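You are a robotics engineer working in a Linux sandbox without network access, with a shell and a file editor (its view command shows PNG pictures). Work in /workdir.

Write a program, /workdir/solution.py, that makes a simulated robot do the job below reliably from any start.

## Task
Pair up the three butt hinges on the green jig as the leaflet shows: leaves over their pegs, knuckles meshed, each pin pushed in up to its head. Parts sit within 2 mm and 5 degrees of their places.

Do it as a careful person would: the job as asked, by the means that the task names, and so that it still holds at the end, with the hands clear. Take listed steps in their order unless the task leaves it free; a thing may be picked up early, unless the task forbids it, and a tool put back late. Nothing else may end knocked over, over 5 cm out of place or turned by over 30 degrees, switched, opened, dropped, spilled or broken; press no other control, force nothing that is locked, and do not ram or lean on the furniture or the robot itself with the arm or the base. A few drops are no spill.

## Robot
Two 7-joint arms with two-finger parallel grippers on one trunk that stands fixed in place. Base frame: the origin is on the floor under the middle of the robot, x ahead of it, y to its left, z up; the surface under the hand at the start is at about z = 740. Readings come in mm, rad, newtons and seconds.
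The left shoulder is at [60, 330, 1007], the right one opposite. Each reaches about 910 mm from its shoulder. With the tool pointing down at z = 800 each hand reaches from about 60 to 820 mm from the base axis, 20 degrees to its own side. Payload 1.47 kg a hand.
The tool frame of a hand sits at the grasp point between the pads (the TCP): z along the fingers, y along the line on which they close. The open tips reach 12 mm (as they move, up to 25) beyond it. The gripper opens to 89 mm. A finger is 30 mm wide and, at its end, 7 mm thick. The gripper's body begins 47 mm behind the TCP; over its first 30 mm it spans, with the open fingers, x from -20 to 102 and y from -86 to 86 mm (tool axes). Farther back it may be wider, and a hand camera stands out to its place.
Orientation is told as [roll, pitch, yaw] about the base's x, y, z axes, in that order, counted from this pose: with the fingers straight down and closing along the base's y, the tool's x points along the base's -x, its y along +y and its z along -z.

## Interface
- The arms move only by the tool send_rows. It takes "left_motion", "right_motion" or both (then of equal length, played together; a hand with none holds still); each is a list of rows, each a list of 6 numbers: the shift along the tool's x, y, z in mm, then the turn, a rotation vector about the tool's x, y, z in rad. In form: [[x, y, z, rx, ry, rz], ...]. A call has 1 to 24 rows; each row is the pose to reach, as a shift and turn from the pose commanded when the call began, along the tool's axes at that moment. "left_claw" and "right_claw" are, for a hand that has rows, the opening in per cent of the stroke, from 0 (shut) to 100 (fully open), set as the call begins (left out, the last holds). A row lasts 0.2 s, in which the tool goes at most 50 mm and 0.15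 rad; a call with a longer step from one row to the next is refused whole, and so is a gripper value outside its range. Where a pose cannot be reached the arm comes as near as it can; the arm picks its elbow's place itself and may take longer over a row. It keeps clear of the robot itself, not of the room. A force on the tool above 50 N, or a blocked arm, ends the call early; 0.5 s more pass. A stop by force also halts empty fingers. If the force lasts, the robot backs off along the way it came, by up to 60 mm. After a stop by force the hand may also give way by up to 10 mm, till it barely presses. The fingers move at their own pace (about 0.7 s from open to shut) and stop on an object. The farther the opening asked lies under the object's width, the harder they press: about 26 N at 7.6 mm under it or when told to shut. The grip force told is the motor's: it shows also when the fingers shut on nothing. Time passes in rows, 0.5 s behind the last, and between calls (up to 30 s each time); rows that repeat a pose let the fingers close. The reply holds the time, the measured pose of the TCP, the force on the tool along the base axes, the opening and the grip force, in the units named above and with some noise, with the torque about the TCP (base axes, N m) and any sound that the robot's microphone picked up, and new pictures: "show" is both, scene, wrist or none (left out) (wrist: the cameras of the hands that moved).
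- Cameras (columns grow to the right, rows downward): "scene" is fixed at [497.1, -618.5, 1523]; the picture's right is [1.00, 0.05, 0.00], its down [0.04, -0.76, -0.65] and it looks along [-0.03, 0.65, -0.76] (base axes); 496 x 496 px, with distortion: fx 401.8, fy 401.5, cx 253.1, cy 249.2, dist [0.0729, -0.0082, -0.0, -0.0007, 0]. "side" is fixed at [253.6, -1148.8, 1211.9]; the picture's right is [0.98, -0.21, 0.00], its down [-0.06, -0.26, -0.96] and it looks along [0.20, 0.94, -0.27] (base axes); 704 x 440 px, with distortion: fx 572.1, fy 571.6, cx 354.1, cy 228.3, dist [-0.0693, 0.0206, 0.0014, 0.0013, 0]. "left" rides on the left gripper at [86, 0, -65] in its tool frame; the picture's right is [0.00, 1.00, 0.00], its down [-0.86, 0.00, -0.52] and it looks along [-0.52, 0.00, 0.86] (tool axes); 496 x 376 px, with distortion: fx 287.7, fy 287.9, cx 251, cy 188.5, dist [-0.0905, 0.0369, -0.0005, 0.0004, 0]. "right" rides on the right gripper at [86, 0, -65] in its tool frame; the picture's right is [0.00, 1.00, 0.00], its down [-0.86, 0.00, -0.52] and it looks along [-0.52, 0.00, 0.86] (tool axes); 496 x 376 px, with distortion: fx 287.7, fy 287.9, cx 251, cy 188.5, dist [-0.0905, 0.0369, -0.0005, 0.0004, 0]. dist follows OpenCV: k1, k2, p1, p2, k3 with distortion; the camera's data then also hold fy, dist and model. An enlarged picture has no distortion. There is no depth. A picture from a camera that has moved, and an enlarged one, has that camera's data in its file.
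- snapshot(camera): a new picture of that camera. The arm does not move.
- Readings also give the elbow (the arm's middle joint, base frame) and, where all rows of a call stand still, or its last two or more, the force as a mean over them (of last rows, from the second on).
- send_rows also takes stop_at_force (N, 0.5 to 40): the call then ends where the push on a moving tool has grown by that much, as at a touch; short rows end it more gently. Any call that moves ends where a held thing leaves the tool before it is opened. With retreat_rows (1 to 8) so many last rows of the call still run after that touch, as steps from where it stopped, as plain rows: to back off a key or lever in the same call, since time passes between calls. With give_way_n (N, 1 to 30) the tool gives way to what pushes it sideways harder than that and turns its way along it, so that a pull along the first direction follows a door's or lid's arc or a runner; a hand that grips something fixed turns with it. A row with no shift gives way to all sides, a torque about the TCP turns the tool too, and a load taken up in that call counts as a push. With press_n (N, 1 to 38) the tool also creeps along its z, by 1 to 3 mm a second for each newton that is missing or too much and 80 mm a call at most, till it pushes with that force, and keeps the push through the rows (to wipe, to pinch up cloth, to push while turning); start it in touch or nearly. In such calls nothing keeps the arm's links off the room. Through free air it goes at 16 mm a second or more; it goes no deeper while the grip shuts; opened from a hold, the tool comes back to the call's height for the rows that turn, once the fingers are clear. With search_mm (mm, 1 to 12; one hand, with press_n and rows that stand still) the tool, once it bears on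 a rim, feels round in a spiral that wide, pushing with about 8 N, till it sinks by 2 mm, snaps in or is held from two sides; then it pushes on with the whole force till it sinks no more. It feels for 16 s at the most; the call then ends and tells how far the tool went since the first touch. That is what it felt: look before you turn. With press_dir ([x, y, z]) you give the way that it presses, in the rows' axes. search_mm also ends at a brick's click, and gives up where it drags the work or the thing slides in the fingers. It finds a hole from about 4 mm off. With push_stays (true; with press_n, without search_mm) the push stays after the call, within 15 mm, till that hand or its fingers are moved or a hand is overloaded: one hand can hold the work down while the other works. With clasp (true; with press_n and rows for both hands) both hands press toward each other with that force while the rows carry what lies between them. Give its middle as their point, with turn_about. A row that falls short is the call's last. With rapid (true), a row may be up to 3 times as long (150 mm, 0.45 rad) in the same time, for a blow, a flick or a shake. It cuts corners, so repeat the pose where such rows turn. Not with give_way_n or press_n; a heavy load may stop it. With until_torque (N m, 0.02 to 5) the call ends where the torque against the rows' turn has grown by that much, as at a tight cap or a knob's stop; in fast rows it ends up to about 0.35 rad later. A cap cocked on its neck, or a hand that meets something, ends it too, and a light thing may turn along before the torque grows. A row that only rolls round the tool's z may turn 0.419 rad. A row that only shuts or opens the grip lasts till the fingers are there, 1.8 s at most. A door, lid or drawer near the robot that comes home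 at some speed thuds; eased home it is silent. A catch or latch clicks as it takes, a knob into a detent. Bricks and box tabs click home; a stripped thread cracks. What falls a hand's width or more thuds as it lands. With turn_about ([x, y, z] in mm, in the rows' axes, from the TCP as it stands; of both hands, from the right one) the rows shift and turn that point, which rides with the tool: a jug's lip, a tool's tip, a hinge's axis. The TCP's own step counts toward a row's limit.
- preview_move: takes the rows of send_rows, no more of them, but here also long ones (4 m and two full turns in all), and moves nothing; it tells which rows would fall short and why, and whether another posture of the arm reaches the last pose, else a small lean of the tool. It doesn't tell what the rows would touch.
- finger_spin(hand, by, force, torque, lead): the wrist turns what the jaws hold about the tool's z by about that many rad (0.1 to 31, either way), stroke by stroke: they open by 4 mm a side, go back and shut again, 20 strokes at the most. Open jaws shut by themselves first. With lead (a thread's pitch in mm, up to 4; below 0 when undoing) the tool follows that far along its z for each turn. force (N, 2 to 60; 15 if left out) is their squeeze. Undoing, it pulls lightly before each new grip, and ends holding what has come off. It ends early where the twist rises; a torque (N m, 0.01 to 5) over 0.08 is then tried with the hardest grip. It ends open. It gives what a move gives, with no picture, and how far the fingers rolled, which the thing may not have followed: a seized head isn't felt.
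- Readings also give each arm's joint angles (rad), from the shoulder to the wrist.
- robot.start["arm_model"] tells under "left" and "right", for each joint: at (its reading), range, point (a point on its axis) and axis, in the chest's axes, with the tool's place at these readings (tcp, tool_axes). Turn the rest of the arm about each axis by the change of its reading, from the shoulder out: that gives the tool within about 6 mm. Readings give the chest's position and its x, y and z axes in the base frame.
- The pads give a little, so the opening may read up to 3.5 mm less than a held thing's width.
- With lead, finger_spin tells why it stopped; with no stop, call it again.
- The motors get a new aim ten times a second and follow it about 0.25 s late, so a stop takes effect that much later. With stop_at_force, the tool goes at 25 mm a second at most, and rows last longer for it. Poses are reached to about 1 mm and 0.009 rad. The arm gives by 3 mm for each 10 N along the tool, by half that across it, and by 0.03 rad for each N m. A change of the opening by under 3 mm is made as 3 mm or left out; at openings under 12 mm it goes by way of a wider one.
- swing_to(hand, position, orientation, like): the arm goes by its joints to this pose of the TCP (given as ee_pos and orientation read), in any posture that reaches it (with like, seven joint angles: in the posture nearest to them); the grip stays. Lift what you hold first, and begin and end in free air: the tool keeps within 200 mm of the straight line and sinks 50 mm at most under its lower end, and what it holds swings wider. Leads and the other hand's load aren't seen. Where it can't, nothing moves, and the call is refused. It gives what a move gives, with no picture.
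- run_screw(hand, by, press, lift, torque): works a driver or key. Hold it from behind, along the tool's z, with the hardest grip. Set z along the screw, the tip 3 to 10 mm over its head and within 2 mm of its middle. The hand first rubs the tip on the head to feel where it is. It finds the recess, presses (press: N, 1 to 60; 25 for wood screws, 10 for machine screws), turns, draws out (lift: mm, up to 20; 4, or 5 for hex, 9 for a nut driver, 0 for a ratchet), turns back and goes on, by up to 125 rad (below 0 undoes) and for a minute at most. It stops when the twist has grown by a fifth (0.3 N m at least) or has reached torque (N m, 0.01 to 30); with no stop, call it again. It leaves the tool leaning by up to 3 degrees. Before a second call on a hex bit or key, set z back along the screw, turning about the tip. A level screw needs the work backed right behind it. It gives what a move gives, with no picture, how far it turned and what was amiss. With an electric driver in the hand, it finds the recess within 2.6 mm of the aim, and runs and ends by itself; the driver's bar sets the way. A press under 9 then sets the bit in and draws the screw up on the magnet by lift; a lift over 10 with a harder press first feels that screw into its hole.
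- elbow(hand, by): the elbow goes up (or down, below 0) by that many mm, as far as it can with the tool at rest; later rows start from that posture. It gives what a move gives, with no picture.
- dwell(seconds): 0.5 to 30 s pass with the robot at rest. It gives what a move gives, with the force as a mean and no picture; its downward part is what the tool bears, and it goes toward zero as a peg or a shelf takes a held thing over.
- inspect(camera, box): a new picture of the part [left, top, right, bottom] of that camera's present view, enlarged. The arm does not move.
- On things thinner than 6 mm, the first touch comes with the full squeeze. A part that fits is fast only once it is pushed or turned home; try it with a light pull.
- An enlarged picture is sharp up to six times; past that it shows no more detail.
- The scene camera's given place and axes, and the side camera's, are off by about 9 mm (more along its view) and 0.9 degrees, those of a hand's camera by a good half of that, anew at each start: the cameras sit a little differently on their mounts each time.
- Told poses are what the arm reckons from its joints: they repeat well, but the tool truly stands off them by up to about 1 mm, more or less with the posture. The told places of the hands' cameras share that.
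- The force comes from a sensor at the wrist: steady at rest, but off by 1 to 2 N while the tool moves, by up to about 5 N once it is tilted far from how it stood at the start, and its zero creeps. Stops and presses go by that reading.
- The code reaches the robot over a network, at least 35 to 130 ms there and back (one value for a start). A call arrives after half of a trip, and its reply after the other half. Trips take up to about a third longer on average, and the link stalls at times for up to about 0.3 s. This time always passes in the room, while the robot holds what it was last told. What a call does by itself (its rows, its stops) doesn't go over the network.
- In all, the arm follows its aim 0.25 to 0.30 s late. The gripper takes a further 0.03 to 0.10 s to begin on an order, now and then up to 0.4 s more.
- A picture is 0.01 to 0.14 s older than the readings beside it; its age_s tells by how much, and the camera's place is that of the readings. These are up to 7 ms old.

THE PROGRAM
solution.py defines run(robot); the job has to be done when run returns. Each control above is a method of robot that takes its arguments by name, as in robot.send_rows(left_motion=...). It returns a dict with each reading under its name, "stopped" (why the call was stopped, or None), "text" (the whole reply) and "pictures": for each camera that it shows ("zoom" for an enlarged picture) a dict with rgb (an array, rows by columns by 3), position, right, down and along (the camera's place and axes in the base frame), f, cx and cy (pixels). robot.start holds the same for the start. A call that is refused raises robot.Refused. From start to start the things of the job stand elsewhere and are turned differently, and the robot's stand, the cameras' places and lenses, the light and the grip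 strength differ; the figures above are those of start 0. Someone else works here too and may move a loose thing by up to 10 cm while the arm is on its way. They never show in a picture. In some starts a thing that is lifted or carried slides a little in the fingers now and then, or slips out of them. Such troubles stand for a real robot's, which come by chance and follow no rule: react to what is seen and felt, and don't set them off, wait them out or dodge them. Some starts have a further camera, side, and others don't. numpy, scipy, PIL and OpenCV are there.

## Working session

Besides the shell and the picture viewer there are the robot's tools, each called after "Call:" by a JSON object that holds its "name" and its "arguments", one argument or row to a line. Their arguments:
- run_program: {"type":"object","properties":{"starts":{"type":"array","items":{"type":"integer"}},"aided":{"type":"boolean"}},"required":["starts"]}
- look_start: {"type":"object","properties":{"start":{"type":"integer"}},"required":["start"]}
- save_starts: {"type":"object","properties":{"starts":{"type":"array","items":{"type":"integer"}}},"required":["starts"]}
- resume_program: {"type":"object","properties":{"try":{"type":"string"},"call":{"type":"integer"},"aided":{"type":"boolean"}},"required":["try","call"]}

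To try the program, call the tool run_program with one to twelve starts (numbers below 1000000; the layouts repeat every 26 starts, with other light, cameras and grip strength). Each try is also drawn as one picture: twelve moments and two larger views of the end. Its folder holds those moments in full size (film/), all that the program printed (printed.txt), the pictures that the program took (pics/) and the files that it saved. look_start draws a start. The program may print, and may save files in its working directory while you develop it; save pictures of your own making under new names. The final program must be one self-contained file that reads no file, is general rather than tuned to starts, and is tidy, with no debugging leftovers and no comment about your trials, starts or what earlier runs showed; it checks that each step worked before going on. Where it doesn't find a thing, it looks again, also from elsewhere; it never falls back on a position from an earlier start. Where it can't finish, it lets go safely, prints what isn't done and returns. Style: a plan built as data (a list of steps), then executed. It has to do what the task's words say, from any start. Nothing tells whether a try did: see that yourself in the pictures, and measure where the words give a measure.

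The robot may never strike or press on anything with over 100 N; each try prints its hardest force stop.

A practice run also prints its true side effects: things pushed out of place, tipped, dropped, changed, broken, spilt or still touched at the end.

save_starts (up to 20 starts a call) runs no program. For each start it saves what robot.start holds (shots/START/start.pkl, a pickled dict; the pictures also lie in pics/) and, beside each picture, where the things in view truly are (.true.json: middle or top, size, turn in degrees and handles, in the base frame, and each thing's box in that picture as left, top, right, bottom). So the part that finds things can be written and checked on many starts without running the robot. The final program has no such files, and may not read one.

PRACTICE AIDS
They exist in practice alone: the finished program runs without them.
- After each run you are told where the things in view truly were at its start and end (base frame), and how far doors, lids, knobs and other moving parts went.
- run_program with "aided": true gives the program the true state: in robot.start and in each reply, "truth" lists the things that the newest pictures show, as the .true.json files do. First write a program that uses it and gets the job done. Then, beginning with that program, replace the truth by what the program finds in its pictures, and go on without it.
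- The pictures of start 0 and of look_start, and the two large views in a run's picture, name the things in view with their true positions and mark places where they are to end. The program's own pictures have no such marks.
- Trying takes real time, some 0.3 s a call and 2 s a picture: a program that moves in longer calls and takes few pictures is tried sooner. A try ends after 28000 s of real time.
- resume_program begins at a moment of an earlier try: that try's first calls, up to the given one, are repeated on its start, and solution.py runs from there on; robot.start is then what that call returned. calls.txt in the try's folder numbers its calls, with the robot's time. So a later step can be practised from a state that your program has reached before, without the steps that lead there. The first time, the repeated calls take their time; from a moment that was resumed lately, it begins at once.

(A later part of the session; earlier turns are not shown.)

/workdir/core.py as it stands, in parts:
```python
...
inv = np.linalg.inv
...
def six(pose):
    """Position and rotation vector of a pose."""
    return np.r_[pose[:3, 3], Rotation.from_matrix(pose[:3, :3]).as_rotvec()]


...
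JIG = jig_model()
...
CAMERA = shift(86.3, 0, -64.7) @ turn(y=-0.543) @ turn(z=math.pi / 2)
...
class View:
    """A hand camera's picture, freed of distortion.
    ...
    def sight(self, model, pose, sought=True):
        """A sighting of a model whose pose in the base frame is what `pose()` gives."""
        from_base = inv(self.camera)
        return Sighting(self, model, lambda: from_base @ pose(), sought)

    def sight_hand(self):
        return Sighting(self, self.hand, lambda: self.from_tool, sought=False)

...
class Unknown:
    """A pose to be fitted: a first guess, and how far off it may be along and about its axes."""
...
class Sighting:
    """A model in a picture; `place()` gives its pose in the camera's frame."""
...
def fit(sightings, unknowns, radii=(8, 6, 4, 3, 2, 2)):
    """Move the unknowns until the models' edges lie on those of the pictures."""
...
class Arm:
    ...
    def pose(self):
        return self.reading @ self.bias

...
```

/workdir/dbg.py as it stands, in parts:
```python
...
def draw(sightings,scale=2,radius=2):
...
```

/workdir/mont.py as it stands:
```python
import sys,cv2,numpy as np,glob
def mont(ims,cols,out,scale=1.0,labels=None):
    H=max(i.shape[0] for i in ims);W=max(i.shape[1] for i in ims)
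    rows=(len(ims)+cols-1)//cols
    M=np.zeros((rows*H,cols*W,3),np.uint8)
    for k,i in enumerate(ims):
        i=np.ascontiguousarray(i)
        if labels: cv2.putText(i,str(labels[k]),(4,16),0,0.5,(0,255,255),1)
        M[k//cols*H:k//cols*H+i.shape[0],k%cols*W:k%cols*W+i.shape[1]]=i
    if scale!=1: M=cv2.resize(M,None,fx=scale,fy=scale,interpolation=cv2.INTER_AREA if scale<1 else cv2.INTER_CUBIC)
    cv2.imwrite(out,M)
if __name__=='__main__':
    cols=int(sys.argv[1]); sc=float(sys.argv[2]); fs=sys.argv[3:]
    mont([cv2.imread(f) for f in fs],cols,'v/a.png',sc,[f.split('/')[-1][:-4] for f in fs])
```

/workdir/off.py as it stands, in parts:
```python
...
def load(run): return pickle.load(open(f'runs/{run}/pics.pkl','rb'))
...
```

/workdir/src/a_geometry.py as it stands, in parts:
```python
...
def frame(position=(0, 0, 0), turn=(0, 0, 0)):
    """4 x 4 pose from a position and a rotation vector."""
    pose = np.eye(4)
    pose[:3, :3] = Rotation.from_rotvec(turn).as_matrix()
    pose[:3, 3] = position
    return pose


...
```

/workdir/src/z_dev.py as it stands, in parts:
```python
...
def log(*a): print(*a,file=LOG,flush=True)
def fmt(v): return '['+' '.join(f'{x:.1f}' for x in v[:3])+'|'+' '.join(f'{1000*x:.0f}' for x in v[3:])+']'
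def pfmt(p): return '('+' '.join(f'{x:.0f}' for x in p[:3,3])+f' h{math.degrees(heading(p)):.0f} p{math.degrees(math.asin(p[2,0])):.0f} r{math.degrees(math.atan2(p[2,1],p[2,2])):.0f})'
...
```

```bash
cd /workdir && grep -v "CROSS" runs/049_start52/dev.txt | cut -c1-190 | head -110
```

```text
== find the jig call 0 t None
== calibrate the right camera call 4 t 8.5
   f1 calibrate [5.4 -2.9 -2.2|-4 -11 34] [2.4 2.2 1.1|4 0 -29]  sup 0.77/1.0 0.87/0.9 0.81/0.9
   f2 calibrate [3.9 -3.2 -2.0|-5 -4 20] [2.0 1.0 0.1|0 0 -15] [-0.8 0.3 0.4|-1 -0 -3]  sup 0.93/1.0 0.91/0.9 0.91/0.9 0.25/0.8 0.40/1.0
   f3 calibrate [0.3 -0.7 -2.2|-6 -5 2] [-0.3 2.9 -0.0|-0 -0 1]  sup 0.87/1.0
   f4 calibrate [-4.6 -5.4 -1.0|-7 -10 -11] [4.1 8.7 0.0|1 -0 15]  sup 0.87/1.0 0.88/1.0
   f5 calibrate [5.4 -2.9 -2.2|-4 -11 34] [2.4 2.2 1.1|4 0 -29]  sup 0.77/1.0 0.87/0.9 0.81/0.9
   f6 calibrate [3.8 -3.2 -2.0|-5 -4 20] [2.0 1.0 0.1|0 0 -15] [-0.8 0.3 0.4|-1 -0 -3]  sup 0.93/1.0 0.91/0.9 0.91/0.9 0.25/0.8 0.40/1.0
   f7 calibrate [5.4 -2.9 7.8|-4 -11 33] [2.4 2.1 1.2|4 -0 -28]  sup 0.77/1.0 0.87/0.9 0.81/0.9
   f8 calibrate [3.8 -3.3 7.9|-6 -4 19] [1.9 1.0 0.2|0 0 -14] [-0.8 0.3 0.4|-1 -0 -3]  sup 0.93/1.0 0.91/0.9 0.91/0.9 0.24/0.8 0.40/1.0
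   f9 calibrate [0.3 1.8 6.9|-6 -5 2] [-3.0 2.8 0.1|-0 -0 2]  sup 0.87/1.0
   f10 calibrate [-4.6 -5.5 8.8|-7 -10 -11] [4.1 8.7 0.1|1 -0 15]  sup 0.87/1.0 0.88/1.0
   f11 calibrate [5.4 -2.9 7.7|-4 -11 33] [2.4 2.1 1.2|4 0 -28]  sup 0.77/1.0 0.87/0.9 0.81/0.9
   f12 calibrate [3.8 -3.2 7.9|-6 -4 19] [1.9 1.0 0.2|0 0 -14] [-0.8 0.3 0.4|-1 -0 -3]  sup 0.93/1.0 0.91/0.9 0.91/0.9 0.24/0.8 0.40/1.0
   f13 calibrate [5.4 -2.9 -12.0|-4 -11 34] [2.4 2.2 1.0|4 0 -29]  sup 0.77/1.0 0.87/0.9 0.81/0.9
   f14 calibrate [3.9 -3.2 -11.9|-5 -4 21] [2.0 1.0 0.1|0 0 -16] [-0.9 0.3 0.4|-1 -0 -3]  sup 0.93/1.0 0.91/0.9 0.91/0.9 0.24/0.8 0.40/1.0
   f15 calibrate [0.3 -3.3 -11.2|-5 -5 2] [2.5 2.9 -0.1|-0 -0 1]  sup 0.87/1.0
   f16 calibrate [-4.7 -5.4 -11.0|-7 -10 -11] [4.1 8.8 -0.1|1 -0 15]  sup 0.87/1.0 0.88/1.0
   f17 calibrate [5.4 -2.9 -12.0|-4 -11 34] [2.5 2.2 1.0|4 0 -29]  sup 0.77/1.0 0.87/0.9 0.81/0.9
   f18 calibrate [3.9 -3.2 -11.9|-5 -4 21] [2.0 1.0 0.1|0 0 -16] [-0.9 0.3 0.4|-1 -0 -3]  sup 0.93/1.0 0.91/0.9 0.91/0.9 0.24/0.8 0.41/1.0
== look over the parts on the right call 14 t 22.9
  wall inf jig (612 42 740 h-1 p-0 r0) d inf
  STOCK steel two-knuckle leaf True truth-est [ 3.8 -2.   0. ] yaw 2 tilt 0
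  STOCK steel pin True truth-est [ 1.6  2.2 -0. ] yaw 1 tilt 11
  STOCK brass two-knuckle leaf True truth-est [ 3.3 -2.8  0. ] yaw 2 tilt 0
  STOCK brass pin True truth-est [ 2.5  1.8 -0. ] yaw 1 tilt 11
  STOCK black two-knuckle leaf True truth-est [ 1.9 -1.3  0. ] yaw 2 tilt 0
  STOCK black pin True truth-est [ 3.8  2.3 -0. ] yaw 1 tilt 11
== calibrate the left camera call 17 t 31.1
   f19 calibrate [-4.1 -5.7 4.4|1 4 0] [6.4 2.8 -0.1|-1 0 -3]  sup 0.83/1.0 0.87/0.9 0.87/0.9
   f20 calibrate [-4.5 -5.7 5.1|1 3 -2] [6.9 3.2 -0.6|-0 -0 -0] [-0.2 0.0 -0.2|0 1 0]  sup 0.85/1.0 0.87/0.9 0.86/0.9 0.78/0.6 0.75/0.9
   f21 calibrate [-0.2 0.7 2.2|2 6 -2] [0.2 -2.0 0.0|0 0 1]  sup 0.81/1.0
   f22 calibrate [-4.7 -5.4 4.3|2 3 -4] [6.7 3.2 -0.0|-0 -0 2]  sup 0.83/1.0 0.87/0.9
   f23 calibrate [-4.1 -5.7 4.4|1 4 0] [6.4 2.8 -0.1|-1 0 -3]  sup 0.83/1.0 0.87/0.9 0.86/0.9
   f24 calibrate [-4.5 -5.7 5.1|1 3 -2] [6.9 3.2 -0.6|-0 -0 -0] [-0.2 0.0 -0.2|0 1 0]  sup 0.85/1.0 0.88/0.9 0.86/0.9 0.78/0.6 0.75/0.9
   f25 calibrate [-4.1 -5.7 14.3|1 3 0] [6.4 2.8 -0.0|-1 0 -3]  sup 0.83/1.0 0.87/0.9 0.86/0.9
   f26 calibrate [-4.5 -5.7 15.0|1 2 -2] [6.9 3.2 -0.6|-0 -0 -0] [-0.2 0.0 -0.2|0 1 0]  sup 0.85/1.0 0.88/0.9 0.86/0.9 0.79/0.6 0.75/0.9
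   f27 calibrate [-0.2 3.2 11.1|2 5 -2] [-2.4 -1.7 0.1|0 0 -0]  sup 0.80/1.0
   f28 calibrate [-4.7 -5.4 14.2|2 3 -4] [6.7 3.3 0.1|-0 -0 2]  sup 0.83/1.0 0.87/0.9
   f29 calibrate [-4.1 -5.7 14.3|1 4 1] [6.4 2.8 -0.0|-1 0 -3]  sup 0.83/1.0 0.87/0.9 0.86/0.9
   f30 calibrate [-4.5 -5.7 15.1|1 3 -2] [6.9 3.2 -0.6|-0 -0 -0] [-0.2 0.0 -0.2|0 1 0]  sup 0.85/1.0 0.88/0.9 0.86/0.9 0.78/0.6 0.75/0.9
   f31 calibrate [-4.1 -5.7 -5.5|1 4 0] [6.5 2.8 -0.2|-1 0 -3]  sup 0.83/1.0 0.87/0.9 0.86/0.9
   f32 calibrate [-4.5 -5.7 -4.9|1 3 -3] [6.9 3.2 -0.6|-0 -0 -0] [-0.2 0.0 -0.2|0 1 0]  sup 0.85/1.0 0.88/0.9 0.86/0.9 0.78/0.6 0.76/0.9
   f33 calibrate [-0.2 -1.8 -6.8|2 6 -2] [3.0 -2.0 -0.1|0 0 1]  sup 0.81/1.0
   f34 calibrate [-4.6 -5.4 -5.6|2 3 -4] [6.7 3.2 -0.1|-0 -0 2]  sup 0.83/1.0 0.86/0.9
   f35 calibrate [-4.1 -5.7 -5.5|1 4 -0] [6.5 2.8 -0.2|-1 0 -3]  sup 0.83/1.0 0.87/0.9 0.86/0.9
   f36 calibrate [-4.5 -5.7 -4.9|1 3 -3] [6.9 3.2 -0.6|-0 -0 -0] [-0.2 0.0 -0.2|0 1 0]  sup 0.85/1.0 0.88/0.9 0.86/0.9 0.77/0.6 0.75/0.9
== look over the parts on the left call 27 t 52.6
  wall 588.9763805387872 jig (614 40 739 h-0 p0 r-0) d 549.3757575682455
  STOCK steel three-knuckle leaf True truth-est [-1.1 -3.3  0. ] yaw -4 tilt 0
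  STOCK brass three-knuckle leaf True truth-est [-1.8 -1.7  0. ] yaw 1 tilt 0
  STOCK black three-knuckle leaf True truth-est [-0.7 -1.3  0. ] yaw 1 tilt 0
== lay the steel three-knuckle leaf over its pegs call 30 t 61.6
   f37 recognise [0.0 0.3 -0.0|0 -1 14] (371 120 762 h-29 p0 r0) sup 0.79/1.0 0.70/1.0
   f44 recognise [0.2 0.1 -7.1|-26 -15 -16] (370 120 765 h151 p-1 r179) sup 0.78/1.0 0.75/1.0
   f45 recognise [0.2 6.3 -11.9|352 -10 -18] (370 120 765 h151 p-1 r177) sup 0.70/1.0 0.74/1.0
   f46 recognise [0.3 -4.1 -0.9|-387 -25 -10] (370 120 766 h151 p-1 r-179) sup 0.76/1.0 0.66/1.0
   f53 recognise [1.2 1.0 5.7|13 -4 14] (371 120 762 h-29 p0 r1) sup 0.83/1.0 0.70/1.0
   f54 recognise [1.2 1.9 10.6|-338 -7 15] (371 121 761 h-29 p1 r4) sup 0.78/1.0 0.73/1.0
   f55 recognise [1.2 1.4 0.2|312 10 14] (370 120 762 h-29 p-1 r-5) sup 0.71/1.0 0.58/1.0
   f56 recognise [-1.1 1.5 -3.2|166 -22 -15] (371 121 771 h151 p-1 r-170) sup 0.82/1.0 0.64/1.0
   f58 recognise [-1.1 -1.0 3.0|-230 -23 -11] (371 121 771 h151 p-1 r-170) sup 0.82/1.0 0.64/1.0
   f65 recognise [-0.7 -1.3 -6.1|8 -4 14] (371 120 762 h-29 p0 r0) sup 0.81/1.0 0.70/1.0
   f66 recognise [-0.7 -4.8 1.1|-367 -4 14] (371 121 761 h-29 p0 r2) sup 0.85/1.0 0.72/1.0
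   f67 recognise [-0.7 4.2 -11.0|370 -2 15] (371 120 763 h-29 p-0 r-2) sup 0.72/1.0 0.68/1.0
   f68 recognise [0.9 -0.8 8.5|170 -14 -14] (371 121 772 h151 p-1 r-170) sup 0.81/1.0 0.64/1.0
  RECOG c36 steel three-knuckle leaf q 0.79 v2 (371 120 762 h-29 p0 r0) truth-est [-0.4  0.6  0. ] yaw 0 tilt 0
  GRIP left fitting_grip yaw -0.51 lean 0.25 roll -0.14 width 44 spare 10 ease 0.97
   f113 grasp [-0.0 -0.3 -0.7|2 3 -2]  sup 0.78/1.0
   c41 grasp l [378.5 136.2 785.2] err [-0.0 -1.0 0.5|-1 -4 -1] F [0.6, 0.4, -0.2] gap 54.8  
   c42 gap 44.5 F [-0.1, 0.9, 2.5] 
   f118 measure_load [-0.3 -0.2 -0.2|-0 -2 0] [-0.2 -1.1 -0.4|-6 9 -1]  sup 0.89/0.5 0.75/0.9
  HELD c46 [-0.2 -1.1 -0.4|-6 9 -1] sups 74 49 46 truth-est [0.4 0.3 0.6] yaw 0 tilt 0 
   f123 measure_load [0.2 0.0 0.2|-1 -1 -0] [0.0 -0.1 0.1|-7 -1 1]  sup 0.92/0.4 0.74/0.9
  HELD c48 [0.0 -0.1 0.1|-7 -1 1] sups 74 53 54 truth-est [0.2 0.8 1.2] yaw 0 tilt 1 
   c49 lower_leaf l [663.3 156.2 798.2] err [0.1 -0.1 0.1|-3 -0 1] F [0.6, 0.5, -1.4] gap 44.5  
   c50 gap 55.5 F [0.6, 0.3, -0.4] 
   f125 seat_offset [0.1 -0.2 0.5|12 3 2]  sup 0.77/1.0
  SEAT c55 steel three-knuckle leaf [0.1 -0.2 0.5|12 3 2] truth-est [-0.4  0.8  1.4] yaw 0 tilt 0
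== lay the steel two-knuckle leaf over its pegs call 55 t 111.5
   f126 recognise [-0.0 -0.1 0.2|-1 -1 19] (471 -176 762 h-34 p0 r-0) sup 0.92/1.0 0.60/1.0
  RECOG c63 steel two-knuckle leaf q 0.80 v2 (471 -176 762 h-34 p0 r-0) truth-est [ 3.5 -0.1 -0.2] yaw 1 tilt 0
  GRIP right fitting_grip yaw -0.59 lean 0.45 roll 0.14 width 44 spare 10 ease 1.00
   f128 grasp [-0.1 0.9 -1.0|-1 6 2]  sup 0.39/1.0
SETBACK c67 lay the steel two-knuckle leaf over its pegs : Setback it is not where it was 
== lay the steel two-knuckle leaf over its pegs call 67 t 127.2
   f129 recognise [-0.1 0.2 1.5|0 -0 19] (472 -176 764 h-34 p0 r0) sup 0.78/1.0 0.79/1.0
  RECOG c74 steel two-knuckle leaf q 0.83 v2 (472 -176 764 h-34 p0 r0) truth-est [ 3.   0.4 -1.5] yaw 1 tilt 0
   f131 confirm [0.2 0.5 2.3|23 -9 -1] (472 -176 766 h-34 p1 r1) sup 0.77/1.0 0.59/1.0 0.48/1.0 0.71/1.0
   f132 confirm [0.2 -1.8 -2.5|-330 -13 7] (472 -176 767 h-34 p1 r4) sup 0.79/1.0 0.68/1.0 0.50/1.0 0.62/1.0
   f134 confirm [0.5 0.8 4.4|-47 -24 -4] (472 -175 771 h146 p-1 r177) sup 0.68/1.0 0.68/1.0 0.48/1.0 0.60/1.0
   f137 confirm [0.0 0.2 -1.0|-44 1 -4] (472 -176 766 h-34 p1 r1) sup 0.76/1.0 0.51/1.0 0.48/1.0 0.70/1.0
   f143 confirm [0.0 0.2 -1.0|-44 1 -4] (472 -176 766 h-34 p1 r1) sup 0.76/1.0 0.51/1.0 0.48/1.0 0.70/1.0
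  RECOG c80 steel two-knuckle leaf q 0.65 v4 (472 -176 767 h-34 p1 r4) truth-est [ 2.9  0.4 -4.1] yaw 1 tilt 0
  GRIP right fitting_grip yaw -0.59 lean 0.46 roll 0.21 width 44 spare 10 ease 1.00
   f151 grasp [-0.5 2.4 -4.5|-1 15 -2]  sup 0.79/1.0
   c85 grasp r [ 452.5 -184.1  790.3] err [1.1 -0.7 4.4|-4 7 -3] F [0.3, -0.4, 0.4] gap 54.8 stopped in row 11 (right hand): the force on the tool changed by as much as was asked; the SHORT
SETBACK c85 lay the steel two-knuckle leaf over its pegs : Setback the fingers met something 
== lay the steel two-knuckle leaf over its pegs call 85 t 154.5
   f152 recognise [-0.1 0.3 0.7|-0 -1 19] (472 -176 763 h-34 p0 r-0) sup 0.83/1.0 0.76/1.0
  RECOG c92 steel two-knuckle leaf q 0.83 v2 (472 -176 763 h-34 p0 r-0) truth-est [ 3.1  0.1 -0.7] yaw 1 tilt 0
   f154 confirm [0.4 0.7 3.2|12 -13 -0] (473 -175 766 h-34 p1 r1) sup 0.81/1.0 0.50/1.0 0.50/1.0 0.72/1.0
   f160 confirm [0.0 0.1 0.2|-2 -0 -1] (473 -175 766 h-34 p1 r1) sup 0.79/1.0 0.46/1.0 0.53/1.0 0.72/1.0
   f166 confirm [0.0 0.1 0.2|-2 -0 -1] (473 -175 766 h-34 p1 r1) sup 0.79/1.0 0.46/1.0 0.53/1.0 0.72/1.0
  RECOG c98 steel two-knuckle leaf q 0.63 v4 (473 -175 766 h-34 p1 r1) truth-est [ 2.5 -0.2 -3.8] yaw 1 tilt 0
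  GRIP right fitting_grip yaw -0.59 lean 0.47 roll 0.15 width 44 spare 10 ease 1.00
   f174 grasp [-0.7 1.8 -3.9|-1 15 1]  sup 0.89/1.0
   c103 grasp r [ 453.  -182.4  789.1] err [1.3 0.1 2.8|-3 10 -3] F [-0.2, -0.1, 0.6] gap 54.8 stopped in row 10 (right hand): the force on the tool changed by as much as was asked; the SHOR
SETBACK c103 lay the steel two-knuckle leaf over its pegs : Setback the fingers met something 
== lay the steel two-knuckle leaf over its pegs call 103 t 181.8
```

```bash
cd /workdir && cat src/c_vision.py src/b_arm.py; grep -n "def fit_mount" -A45 src/d_search.py
```

```text
# ---------------------------------------------------------------- fitting models to pictures

def ramp(values, low, high):
    return np.clip((values - low) / (high - low), 0, 1)


def standing_out(colours, ground):
    """How clearly colours differ from a ground; in brightness alone it takes more than a shadow."""
    change = 100 * np.log((colours + 40.0) / (ground + 40.0))
    return ramp(norm(change - 0.85 * change.mean(-1, keepdims=True), axis=-1), 4, 10)


class View:
    """A hand camera's picture, freed of distortion.

    `mount` leads from the camera's told place to its true one; `backdrop` is an earlier view from the same place.
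    """

    def __init__(self, picture, gap, mount, backdrop=None):
        self.hand, self.backdrop = hand_model(round(gap * 4) / 4), backdrop
        self.told = frame(picture["position"])
        self.told[:3, :3] = Rotation.from_matrix(np.c_[picture["right"], picture["down"], picture["along"]]).as_matrix()
        self.camera, self.from_tool = self.told @ mount, inv(CAMERA @ mount)
        self.lens = np.array([[picture["f"], 0, picture["cx"]],
                              [0, picture.get("fy", picture["f"]), picture["cy"]], [0, 0, 1]])
        self.size = picture["rgb"].shape[1::-1]
        maps = cv2.initUndistortRectifyMap(self.lens, np.array(picture.get("dist", np.zeros(5))), None,
                                           self.lens, self.size, cv2.CV_32FC1)
        image = cv2.remap(picture["rgb"].astype(np.float32), *maps, cv2.INTER_CUBIC, borderMode=cv2.BORDER_REPLICATE)
        self.image = cv2.GaussianBlur(image.clip(0, 255), (0, 0), 0.7)
        logs = 100 * np.log(self.image + 40)
        self.hues = logs - logs.mean(2, keepdims=True)

    def pixels(self, points):
        """Where points given in the camera's frame appear."""
        rays = points @ self.lens.T
        return rays[:, :2] / rays[:, 2:].clip(1, None)

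    def contains(self, pixels, margin=3):
        return ((pixels > margin) & (pixels < np.array(self.size) - 1 - margin)).all(1)

    def sight(self, model, pose, sought=True):
        """A sighting of a model whose pose in the base frame is what `pose()` gives."""
        from_base = inv(self.camera)
        return Sighting(self, model, lambda: from_base @ pose(), sought)

    def sight_hand(self):
        return Sighting(self, self.hand, lambda: self.from_tool, sought=False)

    @cached_property
    def ridges(self):
        """Brightest along the middle of bands, as wide as an enlarged pin, that are new since the backdrop."""
        around = cv2.medianBlur(self.image.astype(np.uint8), 41)
        before = self.backdrop.image * np.median((self.image + 1) / (self.backdrop.image + 1))
        odd = np.minimum(standing_out(self.image, around), standing_out(self.image, before))
        return 10 * cv2.GaussianBlur(odd, (0, 0), 3.5).astype(np.float32)

    def edges_near(self, pixels, normals, radius, cue):
        """Offset along each normal to the likeliest edge or ridge, and its contrast over the grain."""
        image = {"colour": self.image, "hue": self.hues}[cue] if cue != "ridge" else self.ridges
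        steps = np.arange(-radius - 1, radius + 1.1, 0.5)
        line = pixels[:, None] + steps[:, None] * normals[:, None]
        along = normals[:, None, ::-1] * (-1, 1)
        profile = np.mean([cv2.remap(image, (line + k * along).astype(np.float32), None, cv2.INTER_LINEAR,
                                     borderMode=cv2.BORDER_REPLICATE) for k in (-1.5, 0, 1.5)], axis=0)
        if cue == "ridge":
            slope = profile[:, 1:-1]
        else:
            grain = 0.3 + np.median(norm(image[1::8] - image[:-1:8], axis=2))
            slope = norm(profile[:, 2:] - profile[:, :-2], axis=2) / grain
        before, here, after, steps = slope[:, :-2], slope[:, 1:-1], slope[:, 2:], steps[2:-2]
        peaks = here * ((here > before) & (here >= after))
        best = np.arange(len(pixels)), (np.sqrt(peaks) * np.exp(-0.8 * (steps / radius) ** 2)).argmax(1)
        fine = (before - after)[best] / np.minimum((before - 2 * here + after)[best], -1e-6)
        return steps[best[1]] + 0.25 * fine.clip(-1, 1), peaks[best]


class Unknown:
    """A pose to be fitted: a first guess, and how far off it may be along and about its axes."""

    def __init__(self, guess, shifts, turns):
        self.guess, self.offset = guess, np.zeros(6)
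        self.spread = np.r_[np.broadcast_to(shifts, 3), np.broadcast_to(turns, 3)]
        self.pose = guess

    def move(self, step):
        self.offset = self.offset + step
        self.pose = self.guess @ frame(self.offset[:3], self.offset[3:])


@dataclass
class Sighting:
    """A model in a picture; `place()` gives its pose in the camera's frame."""
    view: View
    model: Model
    place: callable
    sought: bool = True     # otherwise it only hides what lies behind it
    support: float = 0.0    # share of its edges that the picture bears out
    shown: float = 0.0      # share of its edges that are in view

    def measure(self, others, radius):
        """Edge samples in view: indices, their normals in the picture, offsets found, weights."""
        pose = self.place()
        index = outline = self.model.outline(inv(pose)[:3, 3])
        index = index[self.view.contains(self.view.pixels(apply(pose, self.model.points[index])))]
        for other in others:
            if other is not self and other.view is self.view:
                to_other = inv(other.place())
                index = index[~other.model.hides(apply(to_other @ pose, self.model.points[index]), to_other[:3, 3])]
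        self.shown, self.support = len(index) / len(outline), 0.0
        if len(index) < 8:
            return None
        points = self.model.points[index]
        pixels = self.view.pixels(apply(pose, points))
        along = self.view.pixels(apply(pose, points + 0.01 * self.model.tangents[index])) - pixels
        length = norm(along, axis=1)
        normals = along[:, ::-1] * (-1, 1) / length[:, None]
        radius *= 3 if self.model.cue == "ridge" else 1
        offsets, contrast = self.view.edges_near(pixels, normals, radius, self.model.cue)
        weights = self.model.weights[index] ** 2 * np.minimum(length / length.mean(), 1)
        self.support = np.average((abs(offsets) < 0.9) & (contrast > 1.5), weights=weights)
        weights = weights * (contrast / 5).clip(0, 1) ** 2 / (1 + (3 * offsets / radius) ** 2) ** 2
        return index, normals, offsets, weights


def fit(sightings, unknowns, radii=(8, 6, 4, 3, 2, 2)):
    """Move the unknowns until the models' edges lie on those of the pictures."""
    spread = np.concatenate([unknown.spread for unknown in unknowns])
    for radius in radii:
        matrix = np.eye(len(spread))
        vector = -np.concatenate([unknown.offset for unknown in unknowns]) / spread
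        for sighting in sightings:
            if not sighting.sought or not (samples := sighting.measure(sightings, radius)):
                continue
            index, normals, offsets, weights = samples
            points = sighting.model.anchors[index]
            pixels, columns = sighting.view.pixels(apply(sighting.place(), points)), []
            for unknown in unknowns:
                for nudge in np.diag(unknown.spread / 1000):
                    unknown.move(nudge)
                    moves = sighting.view.pixels(apply(sighting.place(), points)) - pixels
                    columns.append(1000 * (moves * normals).sum(1))
                    unknown.move(-nudge)
            jacobian = np.array(columns)
            matrix += (jacobian * weights) @ jacobian.T
            vector += (jacobian * weights) @ offsets
        for unknown, step in zip(unknowns, (np.linalg.solve(matrix, vector) * spread).reshape(-1, 6)):
            unknown.move(step)


def fit_mount(views, mount, jig, at_once):
    """(support, camera's mount, jig's pose) from guesses of both, beginning with so many pictures at once.

    All pictures but the first show the fingers well.
    """
    mount, jig = Unknown(mount, 5, 0.012), Unknown(jig, (15, 15, 0.5), (0.001, 0.001, 0.05))
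    slips = [Unknown(np.eye(4), 0.6, 0.002) for _ in views]
    jigs = [Sighting(view, JIG, lambda view=view, slip=slip: inv(view.told @ slip.pose @ mount.pose) @ jig.pose)
            for view, slip in zip(views, slips)]
    hands = [Sighting(view, view.hand, lambda: inv(CAMERA @ mount.pose), sought=False) for view in views]
    for count in range(at_once, len(views) + 1):
        fit(jigs[:count] + hands, [mount, jig], (20, 16, 12, 10, 8, 6, 4, 3))
    for hand in hands[1:]:
        hand.sought = True
    fit(jigs + hands, [mount, jig] + slips, (4, 3, 2, 2))
    return min(seen.support for seen in jigs), mount.pose, jig.pose
# ---------------------------------------------------------------- the arm's kinematics

class Kinematics:
    """One arm as a chain of joint axes, used to choose postures with the elbow up."""

    def __init__(self, model, chest):
        self.at = np.array(model["at"])
        self.limits = np.array(model["range"]).T
        self.axes = np.array(model["axis"])
        self.points = np.array(model["point"]) + chest
        self.tool = frame(np.array(model["tcp"]) + chest)
        self.tool[:3, :3] = Rotation.from_matrix(np.array(model["tool_axes"]).T).as_matrix()
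        self.shoulder = self.points[0]

    def forward(self, angles):
        """The tool's pose, and a point on each joint's axis."""
        pose, points = np.eye(4), []
        rotations = Rotation.from_rotvec(self.axes * (angles - self.at)[:, None]).as_matrix()
        for point, rotation in zip(self.points, rotations):
            points.append(apply(pose, point))
            step = np.eye(4)
            step[:3, :3], step[:3, 3] = rotation, point - rotation @ point
            pose = pose @ step
        return pose @ self.tool, np.array(points)

    def stretch(self, pose):
        """Distance from the shoulder to the wrist with the tool at this pose."""
        x, y, z = apply(inv(pose), self.shoulder)
        return math.hypot(math.hypot(x, y) - WRIST_OFFSET, z + WRIST_TO_TCP)

    def posture(self, pose):
        """Joint angles for the pose with the elbow up, or None.

        Where the tool leans far forward, the right elbow goes outward so that the wrist stays bent.
        The left elbow comes no nearer to the wall than its shoulder or its hand.
        """
        x, y = pose[:2, 3] - self.shoulder[:2]
        sense = self.axes[0, 2]
        bearing, out = math.atan2(y, x) * sense, sense > 0 and pose[0, 2] > 0.55
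        roll = bearing - heading(pose) * sense + 1.2 * out
        liked = np.array([bearing, 0.2, 0.4 * out, 2.0, -1.2 * out, 0.8, math.remainder(roll, 2 * math.pi)])
        lowest, highest = self.limits[0] + 0.1, self.limits[1] - 0.1
        lowest[5] = 0.2 if out else lowest[5]

        def errors(angles):
            now, points = self.forward(angles)
            beyond = max(0, points[3, 1] - max(abs(self.shoulder[1]), pose[1, 3]))
            off = six(inv(pose) @ now) * np.repeat((0.1, 30), 3)
            return np.r_[off, (angles - liked)[[2, 4]] * (1, 0.3), 0.03 * beyond]

        first = liked.clip(lowest + 0.1, highest - 0.1)
        found = least_squares(errors, first, bounds=(lowest, highest), ftol=1e-3, max_nfev=60)
        return found.x if norm(found.fun[:6]) < 0.3 else None

    def dip(self, start, end, corners):
        """How far corners that ride with the tool sink under both ends of the way from one posture to another."""
        heights = [apply(self.forward(angles)[0], corners)[:, 2].min() for angles in np.linspace(start, end, 12)]
        return min(heights[0], heights[-1]) - min(heights)
```

View /workdir/runs/049_start52/f002.jpg

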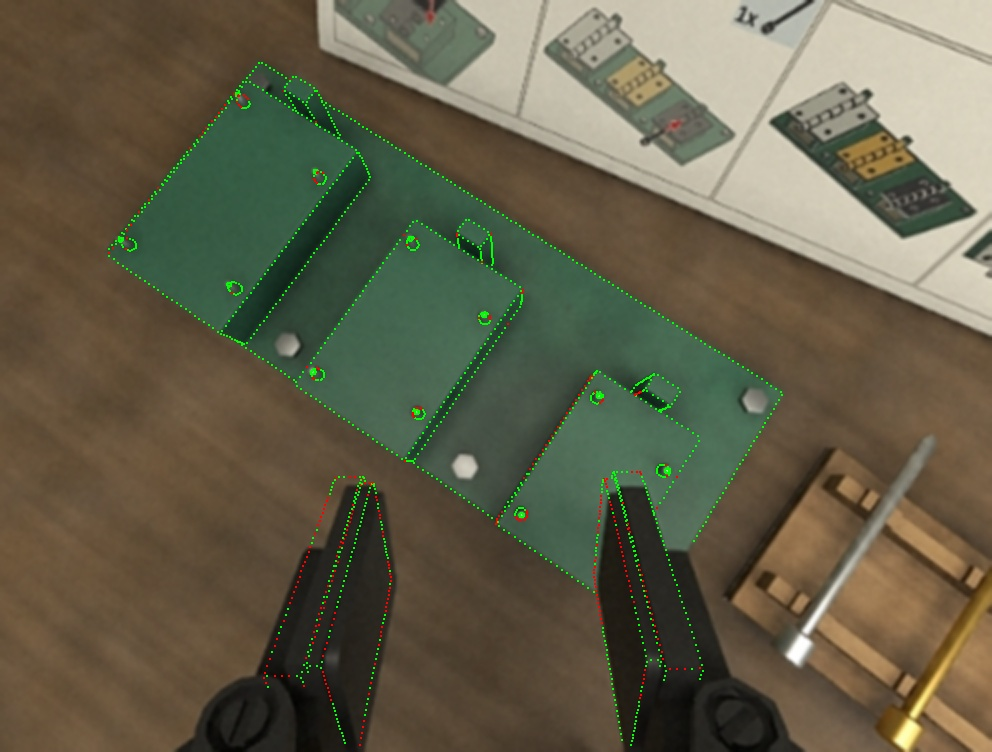

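```bash
cd /workdir && cat src/e_motion.py; head -20 runs/049_start52/calls.txt | cut -c1-220; grep -h "calibrate \[" runs/04[0-9]_*/dev.txt | grep -E "sup( [0-9./]+){5}" | awk '{print $(NF-1),$NF}' | sed 's#/[0-9.]*##g' | awk '{print int(($1+$2)*5)/10}' | sort | uniq -c
```

```text
# ---------------------------------------------------------------- one arm with its hand and camera

class Setback(Exception):
    """A step did not work and has to be tried anew."""


TOOL_AT_ZERO = np.diag([-1.0, 1.0, -1.0])
MOST_ROWS = 24
PARKED = 340.0          # the idle hand waits so far to its side of the jig
MOST_ACROSS = 150.0     # and the working one comes no farther over to that side


class Arm:
    """Moves one arm and takes its pictures. Poses are those that its camera's told place implies."""

    def __init__(self, robot, name, side):
        self.robot, self.name, self.side = robot, name, side
        self.kinematics = Kinematics(robot.start["arm_model"][name], np.array(robot.start["chest position"]))
        self.mount = np.eye(4)      # from the camera's told place to its true one
        self.bias = np.eye(4)       # from the tool's reading to its pose
        self.picture_size = self.backdrop = None
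        self.wood = None            # the bench's colour in its camera
        self.jig = None             # the jig's pose as this arm sees it
        self.note(robot.start)

    def note(self, reply):
        self.reading = frame(reply[self.name + "_ee_pos"])
        self.reading[:3, :3] = Rotation.from_euler("xyz", reply[self.name + "_orientation"]).as_matrix() @ TOOL_AT_ZERO
        self.angles = np.array(reply[self.name + "_joint angles"])
        self.gap = reply[self.name + "_finger_gap"]
        self.stopped = reply.get("stopped")

    @property
    def pose(self):
        return self.reading @ self.bias

    def look(self):
        view = View(self.robot.snapshot(camera=self.name)["pictures"][self.name], self.gap, self.mount)
        self.bias, self.picture_size = inv(self.reading) @ view.told @ inv(CAMERA), view.size
        return view

    def look_closer(self):
        """The middle of the camera's view, enlarged."""
        box = [quarters * length // 4 for quarters in (1, 3) for length in self.picture_size]
        picture = self.robot.inspect(camera=self.name, box=box)["pictures"]["zoom"]
        return View(picture, self.gap, self.mount, self.backdrop)

    def watch(self, spot):
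        """Turn the camera on a spot from the side, and keep its view as the backdrop of what comes there."""
        self.swing(self.looking_at(spot, 300, -0.25, self.side * math.pi / 2))
        self.backdrop = None
        self.backdrop = self.look_closer()

    def send(self, poses, gap=None, force=None):
        call = {self.name + "_motion": [six(inv(self.reading) @ pose @ inv(self.bias)).tolist() for pose in poses]}
        if gap is not None:
            call[self.name + "_claw"] = float(np.clip(100 * gap / STROKE, 0, 100))
        if force is not None:
            call["stop_at_force"] = force
        self.note(self.robot.send_rows(**call))
        return not self.stopped and norm((self.pose - poses[-1])[:3, 3]) < 8

    def move(self, *poses, step=40, settle=2, gap=None, force=None):
        """Go straight through the poses, `step` mm a row; with `force`, up to a touch. Tells whether it got there."""
        path = []
        for start, end in zip((self.pose,) + poses, poses):
            leg = six(inv(start) @ end)
            count = math.ceil(max(norm(leg[:3]) / step, norm(leg[3:]) / 0.11, 1))
            path += [start @ frame(*np.split(leg * (i + 1) / count, 2)) for i in range(count)]
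        path += path[-1:] * settle
        return all(self.send(path[first:first + MOST_ROWS], gap, force) for first in range(0, len(path), MOST_ROWS))

    def set_gap(self, gap):
        self.send([self.pose] * 3, gap)

    def swing(self, pose):
        """Go by the joints into the preferred posture, which rows would not keep; by rows if that is not possible."""
        reading, like = pose @ inv(self.bias), self.kinematics.posture(pose)
        if like is None:
            return self.move(pose)
        orientation = Rotation.from_matrix(reading[:3, :3] @ TOOL_AT_ZERO).as_euler("xyz")
        try:
            self.note(self.robot.swing_to(hand=self.name, position=reading[:3, 3].tolist(),
                                          orientation=orientation.tolist(), like=like.tolist()))
        except self.robot.Refused:
            return self.move(pose)
        return not self.stopped

    def dip(self, pose, corners):
        """How far corners that ride with the tool would sink in a swing to this pose."""
        like = self.kinematics.posture(pose)
        return math.inf if like is None else self.kinematics.dip(self.angles, like, corners)

    def range_to(self, spot):
        return norm(spot[:2] - self.kinematics.shoulder[:2])

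    def across(self, y):
        """How far a y lies beyond the middle of the jig, toward the other arm."""
        return self.side * (self.jig[1, 3] - y)

    def looking_at(self, spot, distance, lean=None, yaw=0.0):
        """The tool's pose that has a spot in the middle of the picture."""
        if lean is None:
            lean = np.interp(self.range_to(spot), (220, 320, 800, 880), (-0.2, 0.25, 0.8, 1.05))
        return shift(*spot) @ leaning(lean, yaw) @ shift(*-apply(CAMERA, (0, 0, distance)))

1 4.1 s swing_to
2 4.2 s snapshot
3 8.5 s swing_to
4 8.6 s snapshot
5 11.1 s swing_to
6 13.7 s swing_to
7 15.0 s send_rows
8 15.1 s snapshot
9 16.9 s swing_to
10 18.2 s send_rows
11 18.3 s snapshot
12 21.6 s swing_to
13 22.9 s send_rows
14 23.0 s snapshot
15 29.8 s swing_to
16 31.1 s send_rows
17 31.2 s snapshot
18 38.2 s swing_to
19 42.1 s swing_to
20 43.4 s send_rows
      2 0
      3 0.1
      4 0.2
      9 0.3
     29 0.4
     24 0.5
     53 0.6
     27 0.7
      5 0.8
```

```bash
cd /workdir && cat dbg.py | head -40; cat > t30.py <<'E'
import pickle,sys,numpy as np,cv2
from core import *
np.set_printoptions(precision=1,suppress=True,linewidth=200)
def fmt(v): return '['+' '.join(f'{x:.1f}' for x in v[:3])+'|'+' '.join(f'{1000*x:.0f}' for x in v[3:])+']'
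P=pickle.load(open('runs/049_start52/pics.pkl','rb'))
ps=[p for p in P if p['who']=='calibrate' and p['side']<0]
for p in ps: print(p['call'],p['gap'],{k:v for k,v in p['pic'].items() if k!='rgb'})
views=[View(p['pic'],p['gap'],np.eye(4)) for p in ps]
# hand only
for v in views:
    m=Unknown(np.eye(4),5,0.012); h=Sighting(v,v.hand,lambda: inv(CAMERA@m.pose))
    fit([h],[m],(16,12,10,8,6,4,3,2,2)); print('hand',fmt(m.offset),h.support,h.shown)
m=Unknown(np.eye(4),5,0.012); hs=[Sighting(v,v.hand,lambda: inv(CAMERA@m.pose)) for v in views[1:]]
fit(hs,[m],(16,12,10,8,6,4,3,2,2)); print('hands',fmt(m.offset),[h.support for h in hs])
for v in views:
    v2=View(ps[views.index(v)]['pic'],ps[views.index(v)]['gap'],m.pose)
    j=Unknown(ps[1]['jig'],(15,15,15),(.03,.03,.05)); s=v2.sight(JIG,lambda:j.pose)
    fit([s,v2.sight_hand()],[j],(20,16,12,10,8,6,4,3,2,2)); print(j.pose[:3,3],fmt(six(j.pose)),s.support)
E
python t30.py
```

```text
import cv2,numpy as np
from mont import mont
import core
def draw(sightings,scale=2,radius=2):
    ims={}
    for s in sightings:
        im=ims.setdefault(id(s.view),cv2.resize(s.view.image[...,::-1].astype('uint8'),None,fx=scale,fy=scale,interpolation=cv2.INTER_CUBIC))
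        r=s.measure(sightings,radius)
        if not r: continue
        px=s.view.pixels(core.apply(s.place(),s.model.points[r[0]]))
        for q,o in zip(px,r[2]):
            c=(255,128,0) if not s.sought else (0,255,0) if abs(o)<.9 else (0,0,255)
            x,y=np.round((q+.5)*scale-.5).astype(int); im[y:y+1+(scale>1),x:x+1+(scale>1)]=c
    return list(ims.values())
from core import *

def tname(p): return str(p).replace('pin','button-head pin')
def tpose(p,t):
    y=math.radians(t['yaw']+(-90 if p.side>0 else 90))
    c=((p.hinge.length-12)/2,0,0) if p.is_pin else (0,p.side*(p.hinge.width-6)/2,6)
    return shift(*t['centre'])@turn(z=y)@shift(*-np.array(c))
def calib(out,h,s):
    txt=open(f'runs/008_start{s}/printed.txt').read(); c=np.array(txt.split('jig [')[1].split(']')[0].split(),float)
    views=[View(o['pic'],88.9) for o in out if o['h']==h and o['tag']=='jig']
    M=Unknown(np.eye(4),5,.012); J=Unknown(shift(c[0]-60,c[1],BENCH_Z),(15,15,.5),(.001,.001,.05))
    V=[Unknown(np.eye(4),.6,.002) for v in views]
    S=[Sighting(v,JIG,lambda v=v,e=e:inv(v.told@M.pose@e.pose)@J.pose) for v,e in zip(views,V)]
    fit(S,[M,J],(16,12,10,8,6,4,3)); fit(S,[M,J]+V,(3,2,2))
    return M.pose,J.pose
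GOOD=((0,'left'),(0,'right'),(1,'left'),(1,'right'),(2,'left'),(2,'right'),(3,'left'),(5,'left'),(8,'left'))
np.set_printoptions(precision=3,suppress=True,linewidth=160)
8 88.8 {'position': array([ 570.6,   34.9, 1046.5]), 'right': array([ 0., -1., -0.]), 'down': array([-1. ,  0. , -0.3]), 'along': array([ 0.3,  0. , -1. ]), 'f': 287.7, 'cx': 251.0, 'cy': 188.5, 'fy': 287.9, 'dist': array([-0.1,  0. , -0. ,  0. ,  0. ]), 'model': 'radial', 'age_s': 0.13}
11 88.8 {'position': array([ 647.6,  -15.7, 1000.1]), 'right': array([-0.3, -1. , -0. ]), 'down': array([-1. ,  0.3, -0.1]), 'along': array([ 0.1, -0. , -1. ]), 'f': 287.7, 'cx': 251.0, 'cy': 188.5, 'fy': 287.9, 'dist': array([-0.1,  0. , -0. ,  0. ,  0. ]), 'model': 'radial', 'age_s': 0.124}
14 45.2 {'position': array([ 630.2,  -20.5, 1006.7]), 'right': array([ 0.6, -0.8, -0. ]), 'down': array([-0.8, -0.6, -0.2]), 'along': array([ 0.1,  0.1, -1. ]), 'f': 287.7, 'cx': 251.0, 'cy': 188.5, 'fy': 287.9, 'dist': array([-0.1,  0. , -0. ,  0. ,  0. ]), 'model': 'radial', 'age_s': 0.121}
hand [1.3 1.2 -1.3|10 5 39] 0.2781598736532788 0.815068493150685
hand [-1.2 -0.4 -0.9|-1 22 30] 0.27984450346141315 0.803082191780822
hand [-2.5 -0.8 -3.0|14 27 -3] 0.4498336701106895 0.9598603839441536
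hands [-0.2 0.1 -1.3|4 17 30] [np.float64(0.2039971914538428), np.float64(0.25126727267789495)]
[612.9  39.1 739.3] [612.9 39.1 739.3|-13 -9 -33] 0.925012681715615
[611.5  41.7 737.9] [611.5 41.7 737.9|-25 -5 -28] 0.9102308715980584
[613.6  41.1 737.5] [613.6 41.1 737.5|-8 -15 -25] 0.894983921227386
```

```bash
cd /workdir && cat >> t30.py <<'E'
import dbg
rng=np.random.default_rng(0); res=[]
for i in range(60):
    g=frame(rng.normal(0,4,3),rng.normal(0,.012,3))
    m=Unknown(g,5,0.012); hs=[Sighting(v,v.hand,lambda: inv(CAMERA@m.pose)) for v in views[1:]]
    fit(hs,[m],(8,6,4,3,2,2)); res.append((np.mean([h.support for h in hs]),six(m.pose)))
res.sort(key=lambda r:-r[0])
for s,o in res[:8]: print(round(s,2),fmt(o))
M=frame(res[0][1][:3],res[0][1][3:])
hs=[Sighting(v,v.hand,lambda: inv(CAMERA@M)) for v in views[1:]]
cv2.imwrite('v/t30.png',np.vstack([i[380:] for i in dbg.draw(hs)]))
for v in views:
    v2=View(ps[views.index(v)]['pic'],ps[views.index(v)]['gap'],M)
    j=Unknown(ps[1]['jig'],(15,15,15),(.03,.03,.05)); s=v2.sight(JIG,lambda:j.pose)
    fit([s,v2.sight_hand()],[j],(20,16,12,10,8,6,4,3,2,2)); print(j.pose[:3,3],fmt(six(j.pose)),s.support)
E
python t30.py | tail -11; grep -n "def hand_model" -B3 -A32 src/a_geometry.py
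```

```text
0.69 [1.4 -4.7 -4.2|5 -1 -3]
0.68 [1.8 -3.9 -4.4|13 -5 -4]
0.33 [2.4 -5.5 -0.1|9 -7 0]
0.32 [3.7 0.6 -1.5|30 -19 -23]
0.32 [7.6 -3.8 3.8|2 -26 15]
0.3 [-0.4 -2.2 -0.0|6 2 3]
0.3 [-1.6 -2.9 2.4|7 -1 -0]
0.29 [-2.8 -0.9 2.3|-6 13 -20]
[616.534  41.299 743.561] [616.5 41.3 743.6|-6 -10 4] 0.9266984466591829
[614.726  41.517 741.81 ] [614.7 41.5 741.8|-9 -10 7] 0.9110121645876492
[613.929  44.48  741.869] [613.9 44.5 741.9|3 -9 11] 0.9005314814515888
327-
328-
329-@lru_cache(maxsize=64)
330:def hand_model(gap):
331-    """The fingers and their links in the tool's frame."""
332-    tip, y = fingertip(gap), gap / 2
333-    finger = [slab(15, (y, y + 2), tip - 40, tip - 1, 2.5), slab(16, (y + 2, y + 7), tip - 42, tip, 3)]
334-    links = block((-13, 13), (y + 1, y + 21), (tip - 37, tip - 50)), block((-13, 13), (y, y + 45), (tip - 65,))
335-    bulk = [slab(9, (y + 7, y + 15), tip - 42, tip - 5, 7), np.vstack(links)]
336-    finger, bulk = (bodies + [body * (1, -1, 1) for body in bodies] for bodies in (finger, bulk))
337-    return Model(finger, bulk=bulk, spacing=1.0)
338-
339-
```

View /workdir/v/t30.png

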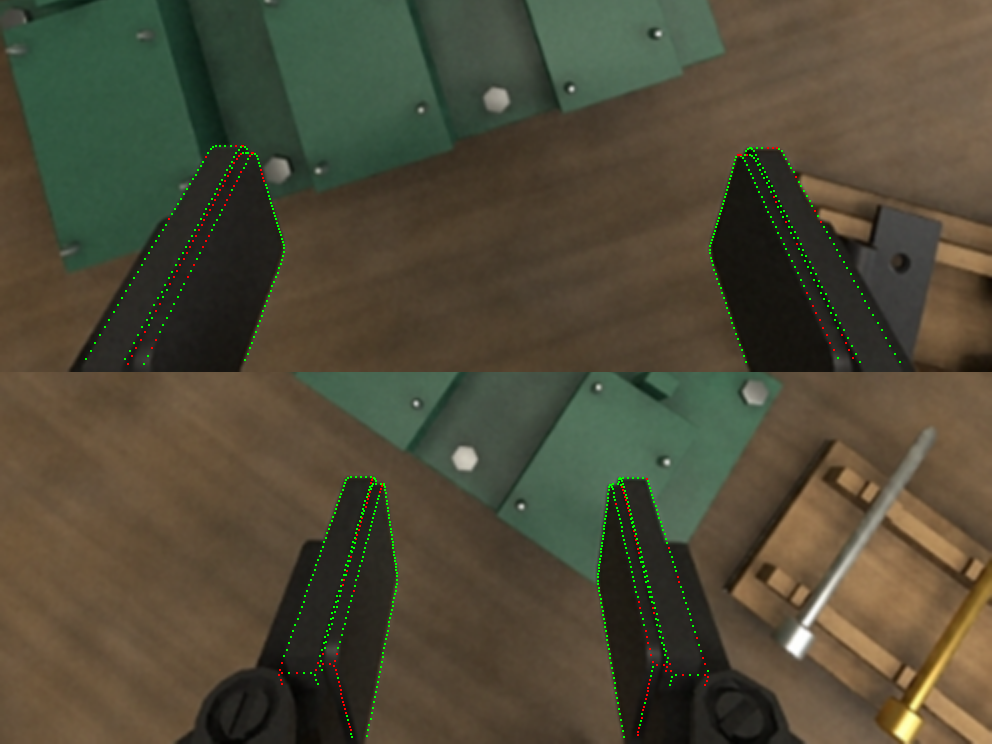

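```bash
cd /workdir && cat src/d_search.py | sed -n 1,70p; cat > t31.py <<'E'
import pickle,glob,re,os
out={}
for d in sorted(glob.glob('runs/0*_start*'),reverse=True):
    s=int(d.split('start')[1].split('_')[0])
    if (s,1) in out or not os.path.exists(d+'/pics.pkl'): continue
    try: P=pickle.load(open(d+'/pics.pkl','rb'))
    except Exception as e: continue
    for side in (1,-1):
        ps=[p for p in P if p.get('who')=='calibrate' and p['side']==side][:3]
        if len(ps)==3 and abs(ps[2]['gap']-45)<2:
            later=[p for p in P if p['side']==side and p['who'] not in('calibrate','find_jig')]
            out[s,side]=dict(run=d,ps=ps,mount=later[0]['mount'] if later else None,jig=later[0]['jig'] if later else None)
print(len(out),sorted({k[0] for k in out}))
pickle.dump(out,open('cal.pkl','wb'))
E
python t31.py; ls -la cal.pkl
```

```text
# ---------------------------------------------------------------- finding things by their colour

UNSEEN = 0.3            # the tint taken for places that a picture does not show
ALL_YAWS = np.arange(72) * math.pi / 36


def silhouette(shape, outlines):
    """Mask of the convex hulls of some sets of pixels."""
    mask = np.zeros(shape, np.uint8)
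    for pixels in outlines:
        cv2.fillConvexPoly(mask, cv2.convexHull((16 * pixels).astype(np.int32)), 255, cv2.LINE_AA, 4)
    return mask.astype(np.float32) / 255


def wood_colour(view):
    """Log colour of the bench, which fills most of a picture taken from high up."""
    return np.median(np.log(view.image + 10).reshape(-1, 3), axis=0)


def tint(view, wood, name, known):
    """How much each pixel looks like a finish, the jig's green or plain grey; fingers and known things are blanked."""
    red, green, blue = np.moveaxis(np.log(view.image + 10) - wood, 2, 0)
    yellow, pale = 2 * green - red - blue, blue - red
    plain = ramp(yellow, 0.25, 0.1)
    grey, glare = plain * ramp(pale, 0.1, 0.28), 0.7 * ramp(view.image[..., 1], 215, 245)
    values = {"green": ramp(green - red, 0.3, 0.45),
              "grey": ramp(pale, 0.1, 0.28),
              "steel": np.maximum(grey * ramp(green, -0.9, 0.1), glare),
              "brass": np.maximum(ramp(yellow, 0.1, 0.28) * ramp(pale, 0.25, 0.05), glare),
              "black": np.maximum(grey * ramp(green, 0.6, -0.1),
                                  0.6 * plain * ramp(pale, -0.08, 0.12) * ramp(green, -0.1, -0.35))}[name]
    blanked = [(view.hand, view.from_tool, 7)] + [(model, inv(view.camera) @ pose, 1) for model, pose in known]
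    for model, pose, rim in blanked:
        outlines = [view.pixels(apply(pose, solid.corners)) for solid in model.solids]
        covered = cv2.dilate(silhouette(red.shape, outlines), np.ones((rim, rim)))
        values = values * (1 - covered) + UNSEEN * covered
    return values.astype(np.float32)


class Plan:
    """The tint that some pictures show, laid on a level plane; rows run along y, columns along x."""

    def __init__(self, views, wood, name, height, cells=560, known=()):
        cameras = [view.camera for view in views]
        centre = np.mean([pose[:3, 3] + pose[:3, 2] * (height - pose[2, 3]) / pose[2, 2] for pose in cameras], axis=0)
        self.step = max(1.0, (cameras[0][2, 3] - height) / views[0].lens[0, 0])
        self.origin = centre[:2] - cells / 2 * self.step
        to_base = np.array([[self.step, 0, self.origin[0]], [0, self.step, self.origin[1]], [0, 0, height], [0, 0, 1]])
        self.values = np.mean([
            cv2.warpPerspective(tint(view, wood, name, known), view.lens @ inv(view.camera)[:3] @ to_base,
                                (cells, cells), flags=cv2.INTER_LINEAR | cv2.WARP_INVERSE_MAP, borderValue=UNSEEN)
            for view in views], axis=0)

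    def matches(self, model, rest, yaws=ALL_YAWS, count=1):
        """The best (score, pose) of a model that lies as at `rest`, but shifted and turned on the plane."""
        rest = shift(*-apply(rest, model.middle)[:2]) @ rest
        half, scores = int(model.radius / self.step) + 6, []
        for yaw in yaws:
            inside = silhouette((2 * half + 1,) * 2, [apply(turn(z=yaw) @ rest, solid.corners)[:, :2] / self.step + half
                                                      for solid in model.solids])
            around = cv2.dilate(inside, np.ones((9, 9))) - inside
            scores.append(cv2.filter2D(self.values, -1, inside / inside.sum() - 1.5 * around / around.sum()))
        scores, found = np.array(scores), []
        best = scores.max(0)
        for _ in range(count):
            _, score, _, (u, v) = cv2.minMaxLoc(best)
            place = shift(*self.origin + self.step * np.array([u, v])) @ turn(z=yaws[scores[:, v, u].argmax()])
            found.append((score, place @ rest))
            cv2.circle(best, (u, v), int(25 / self.step), 0, -1)
54 [0, 1, 2, 3, 4, 5, 6, 7, 8, 9, 10, 11, 12, 27, 28, 29, 30, 31, 33, 34, 35, 36, 52, 53, 54, 57, 59]
-rw-r--r-- 1 agent agent 91183043 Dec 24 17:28 cal.pkl
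```

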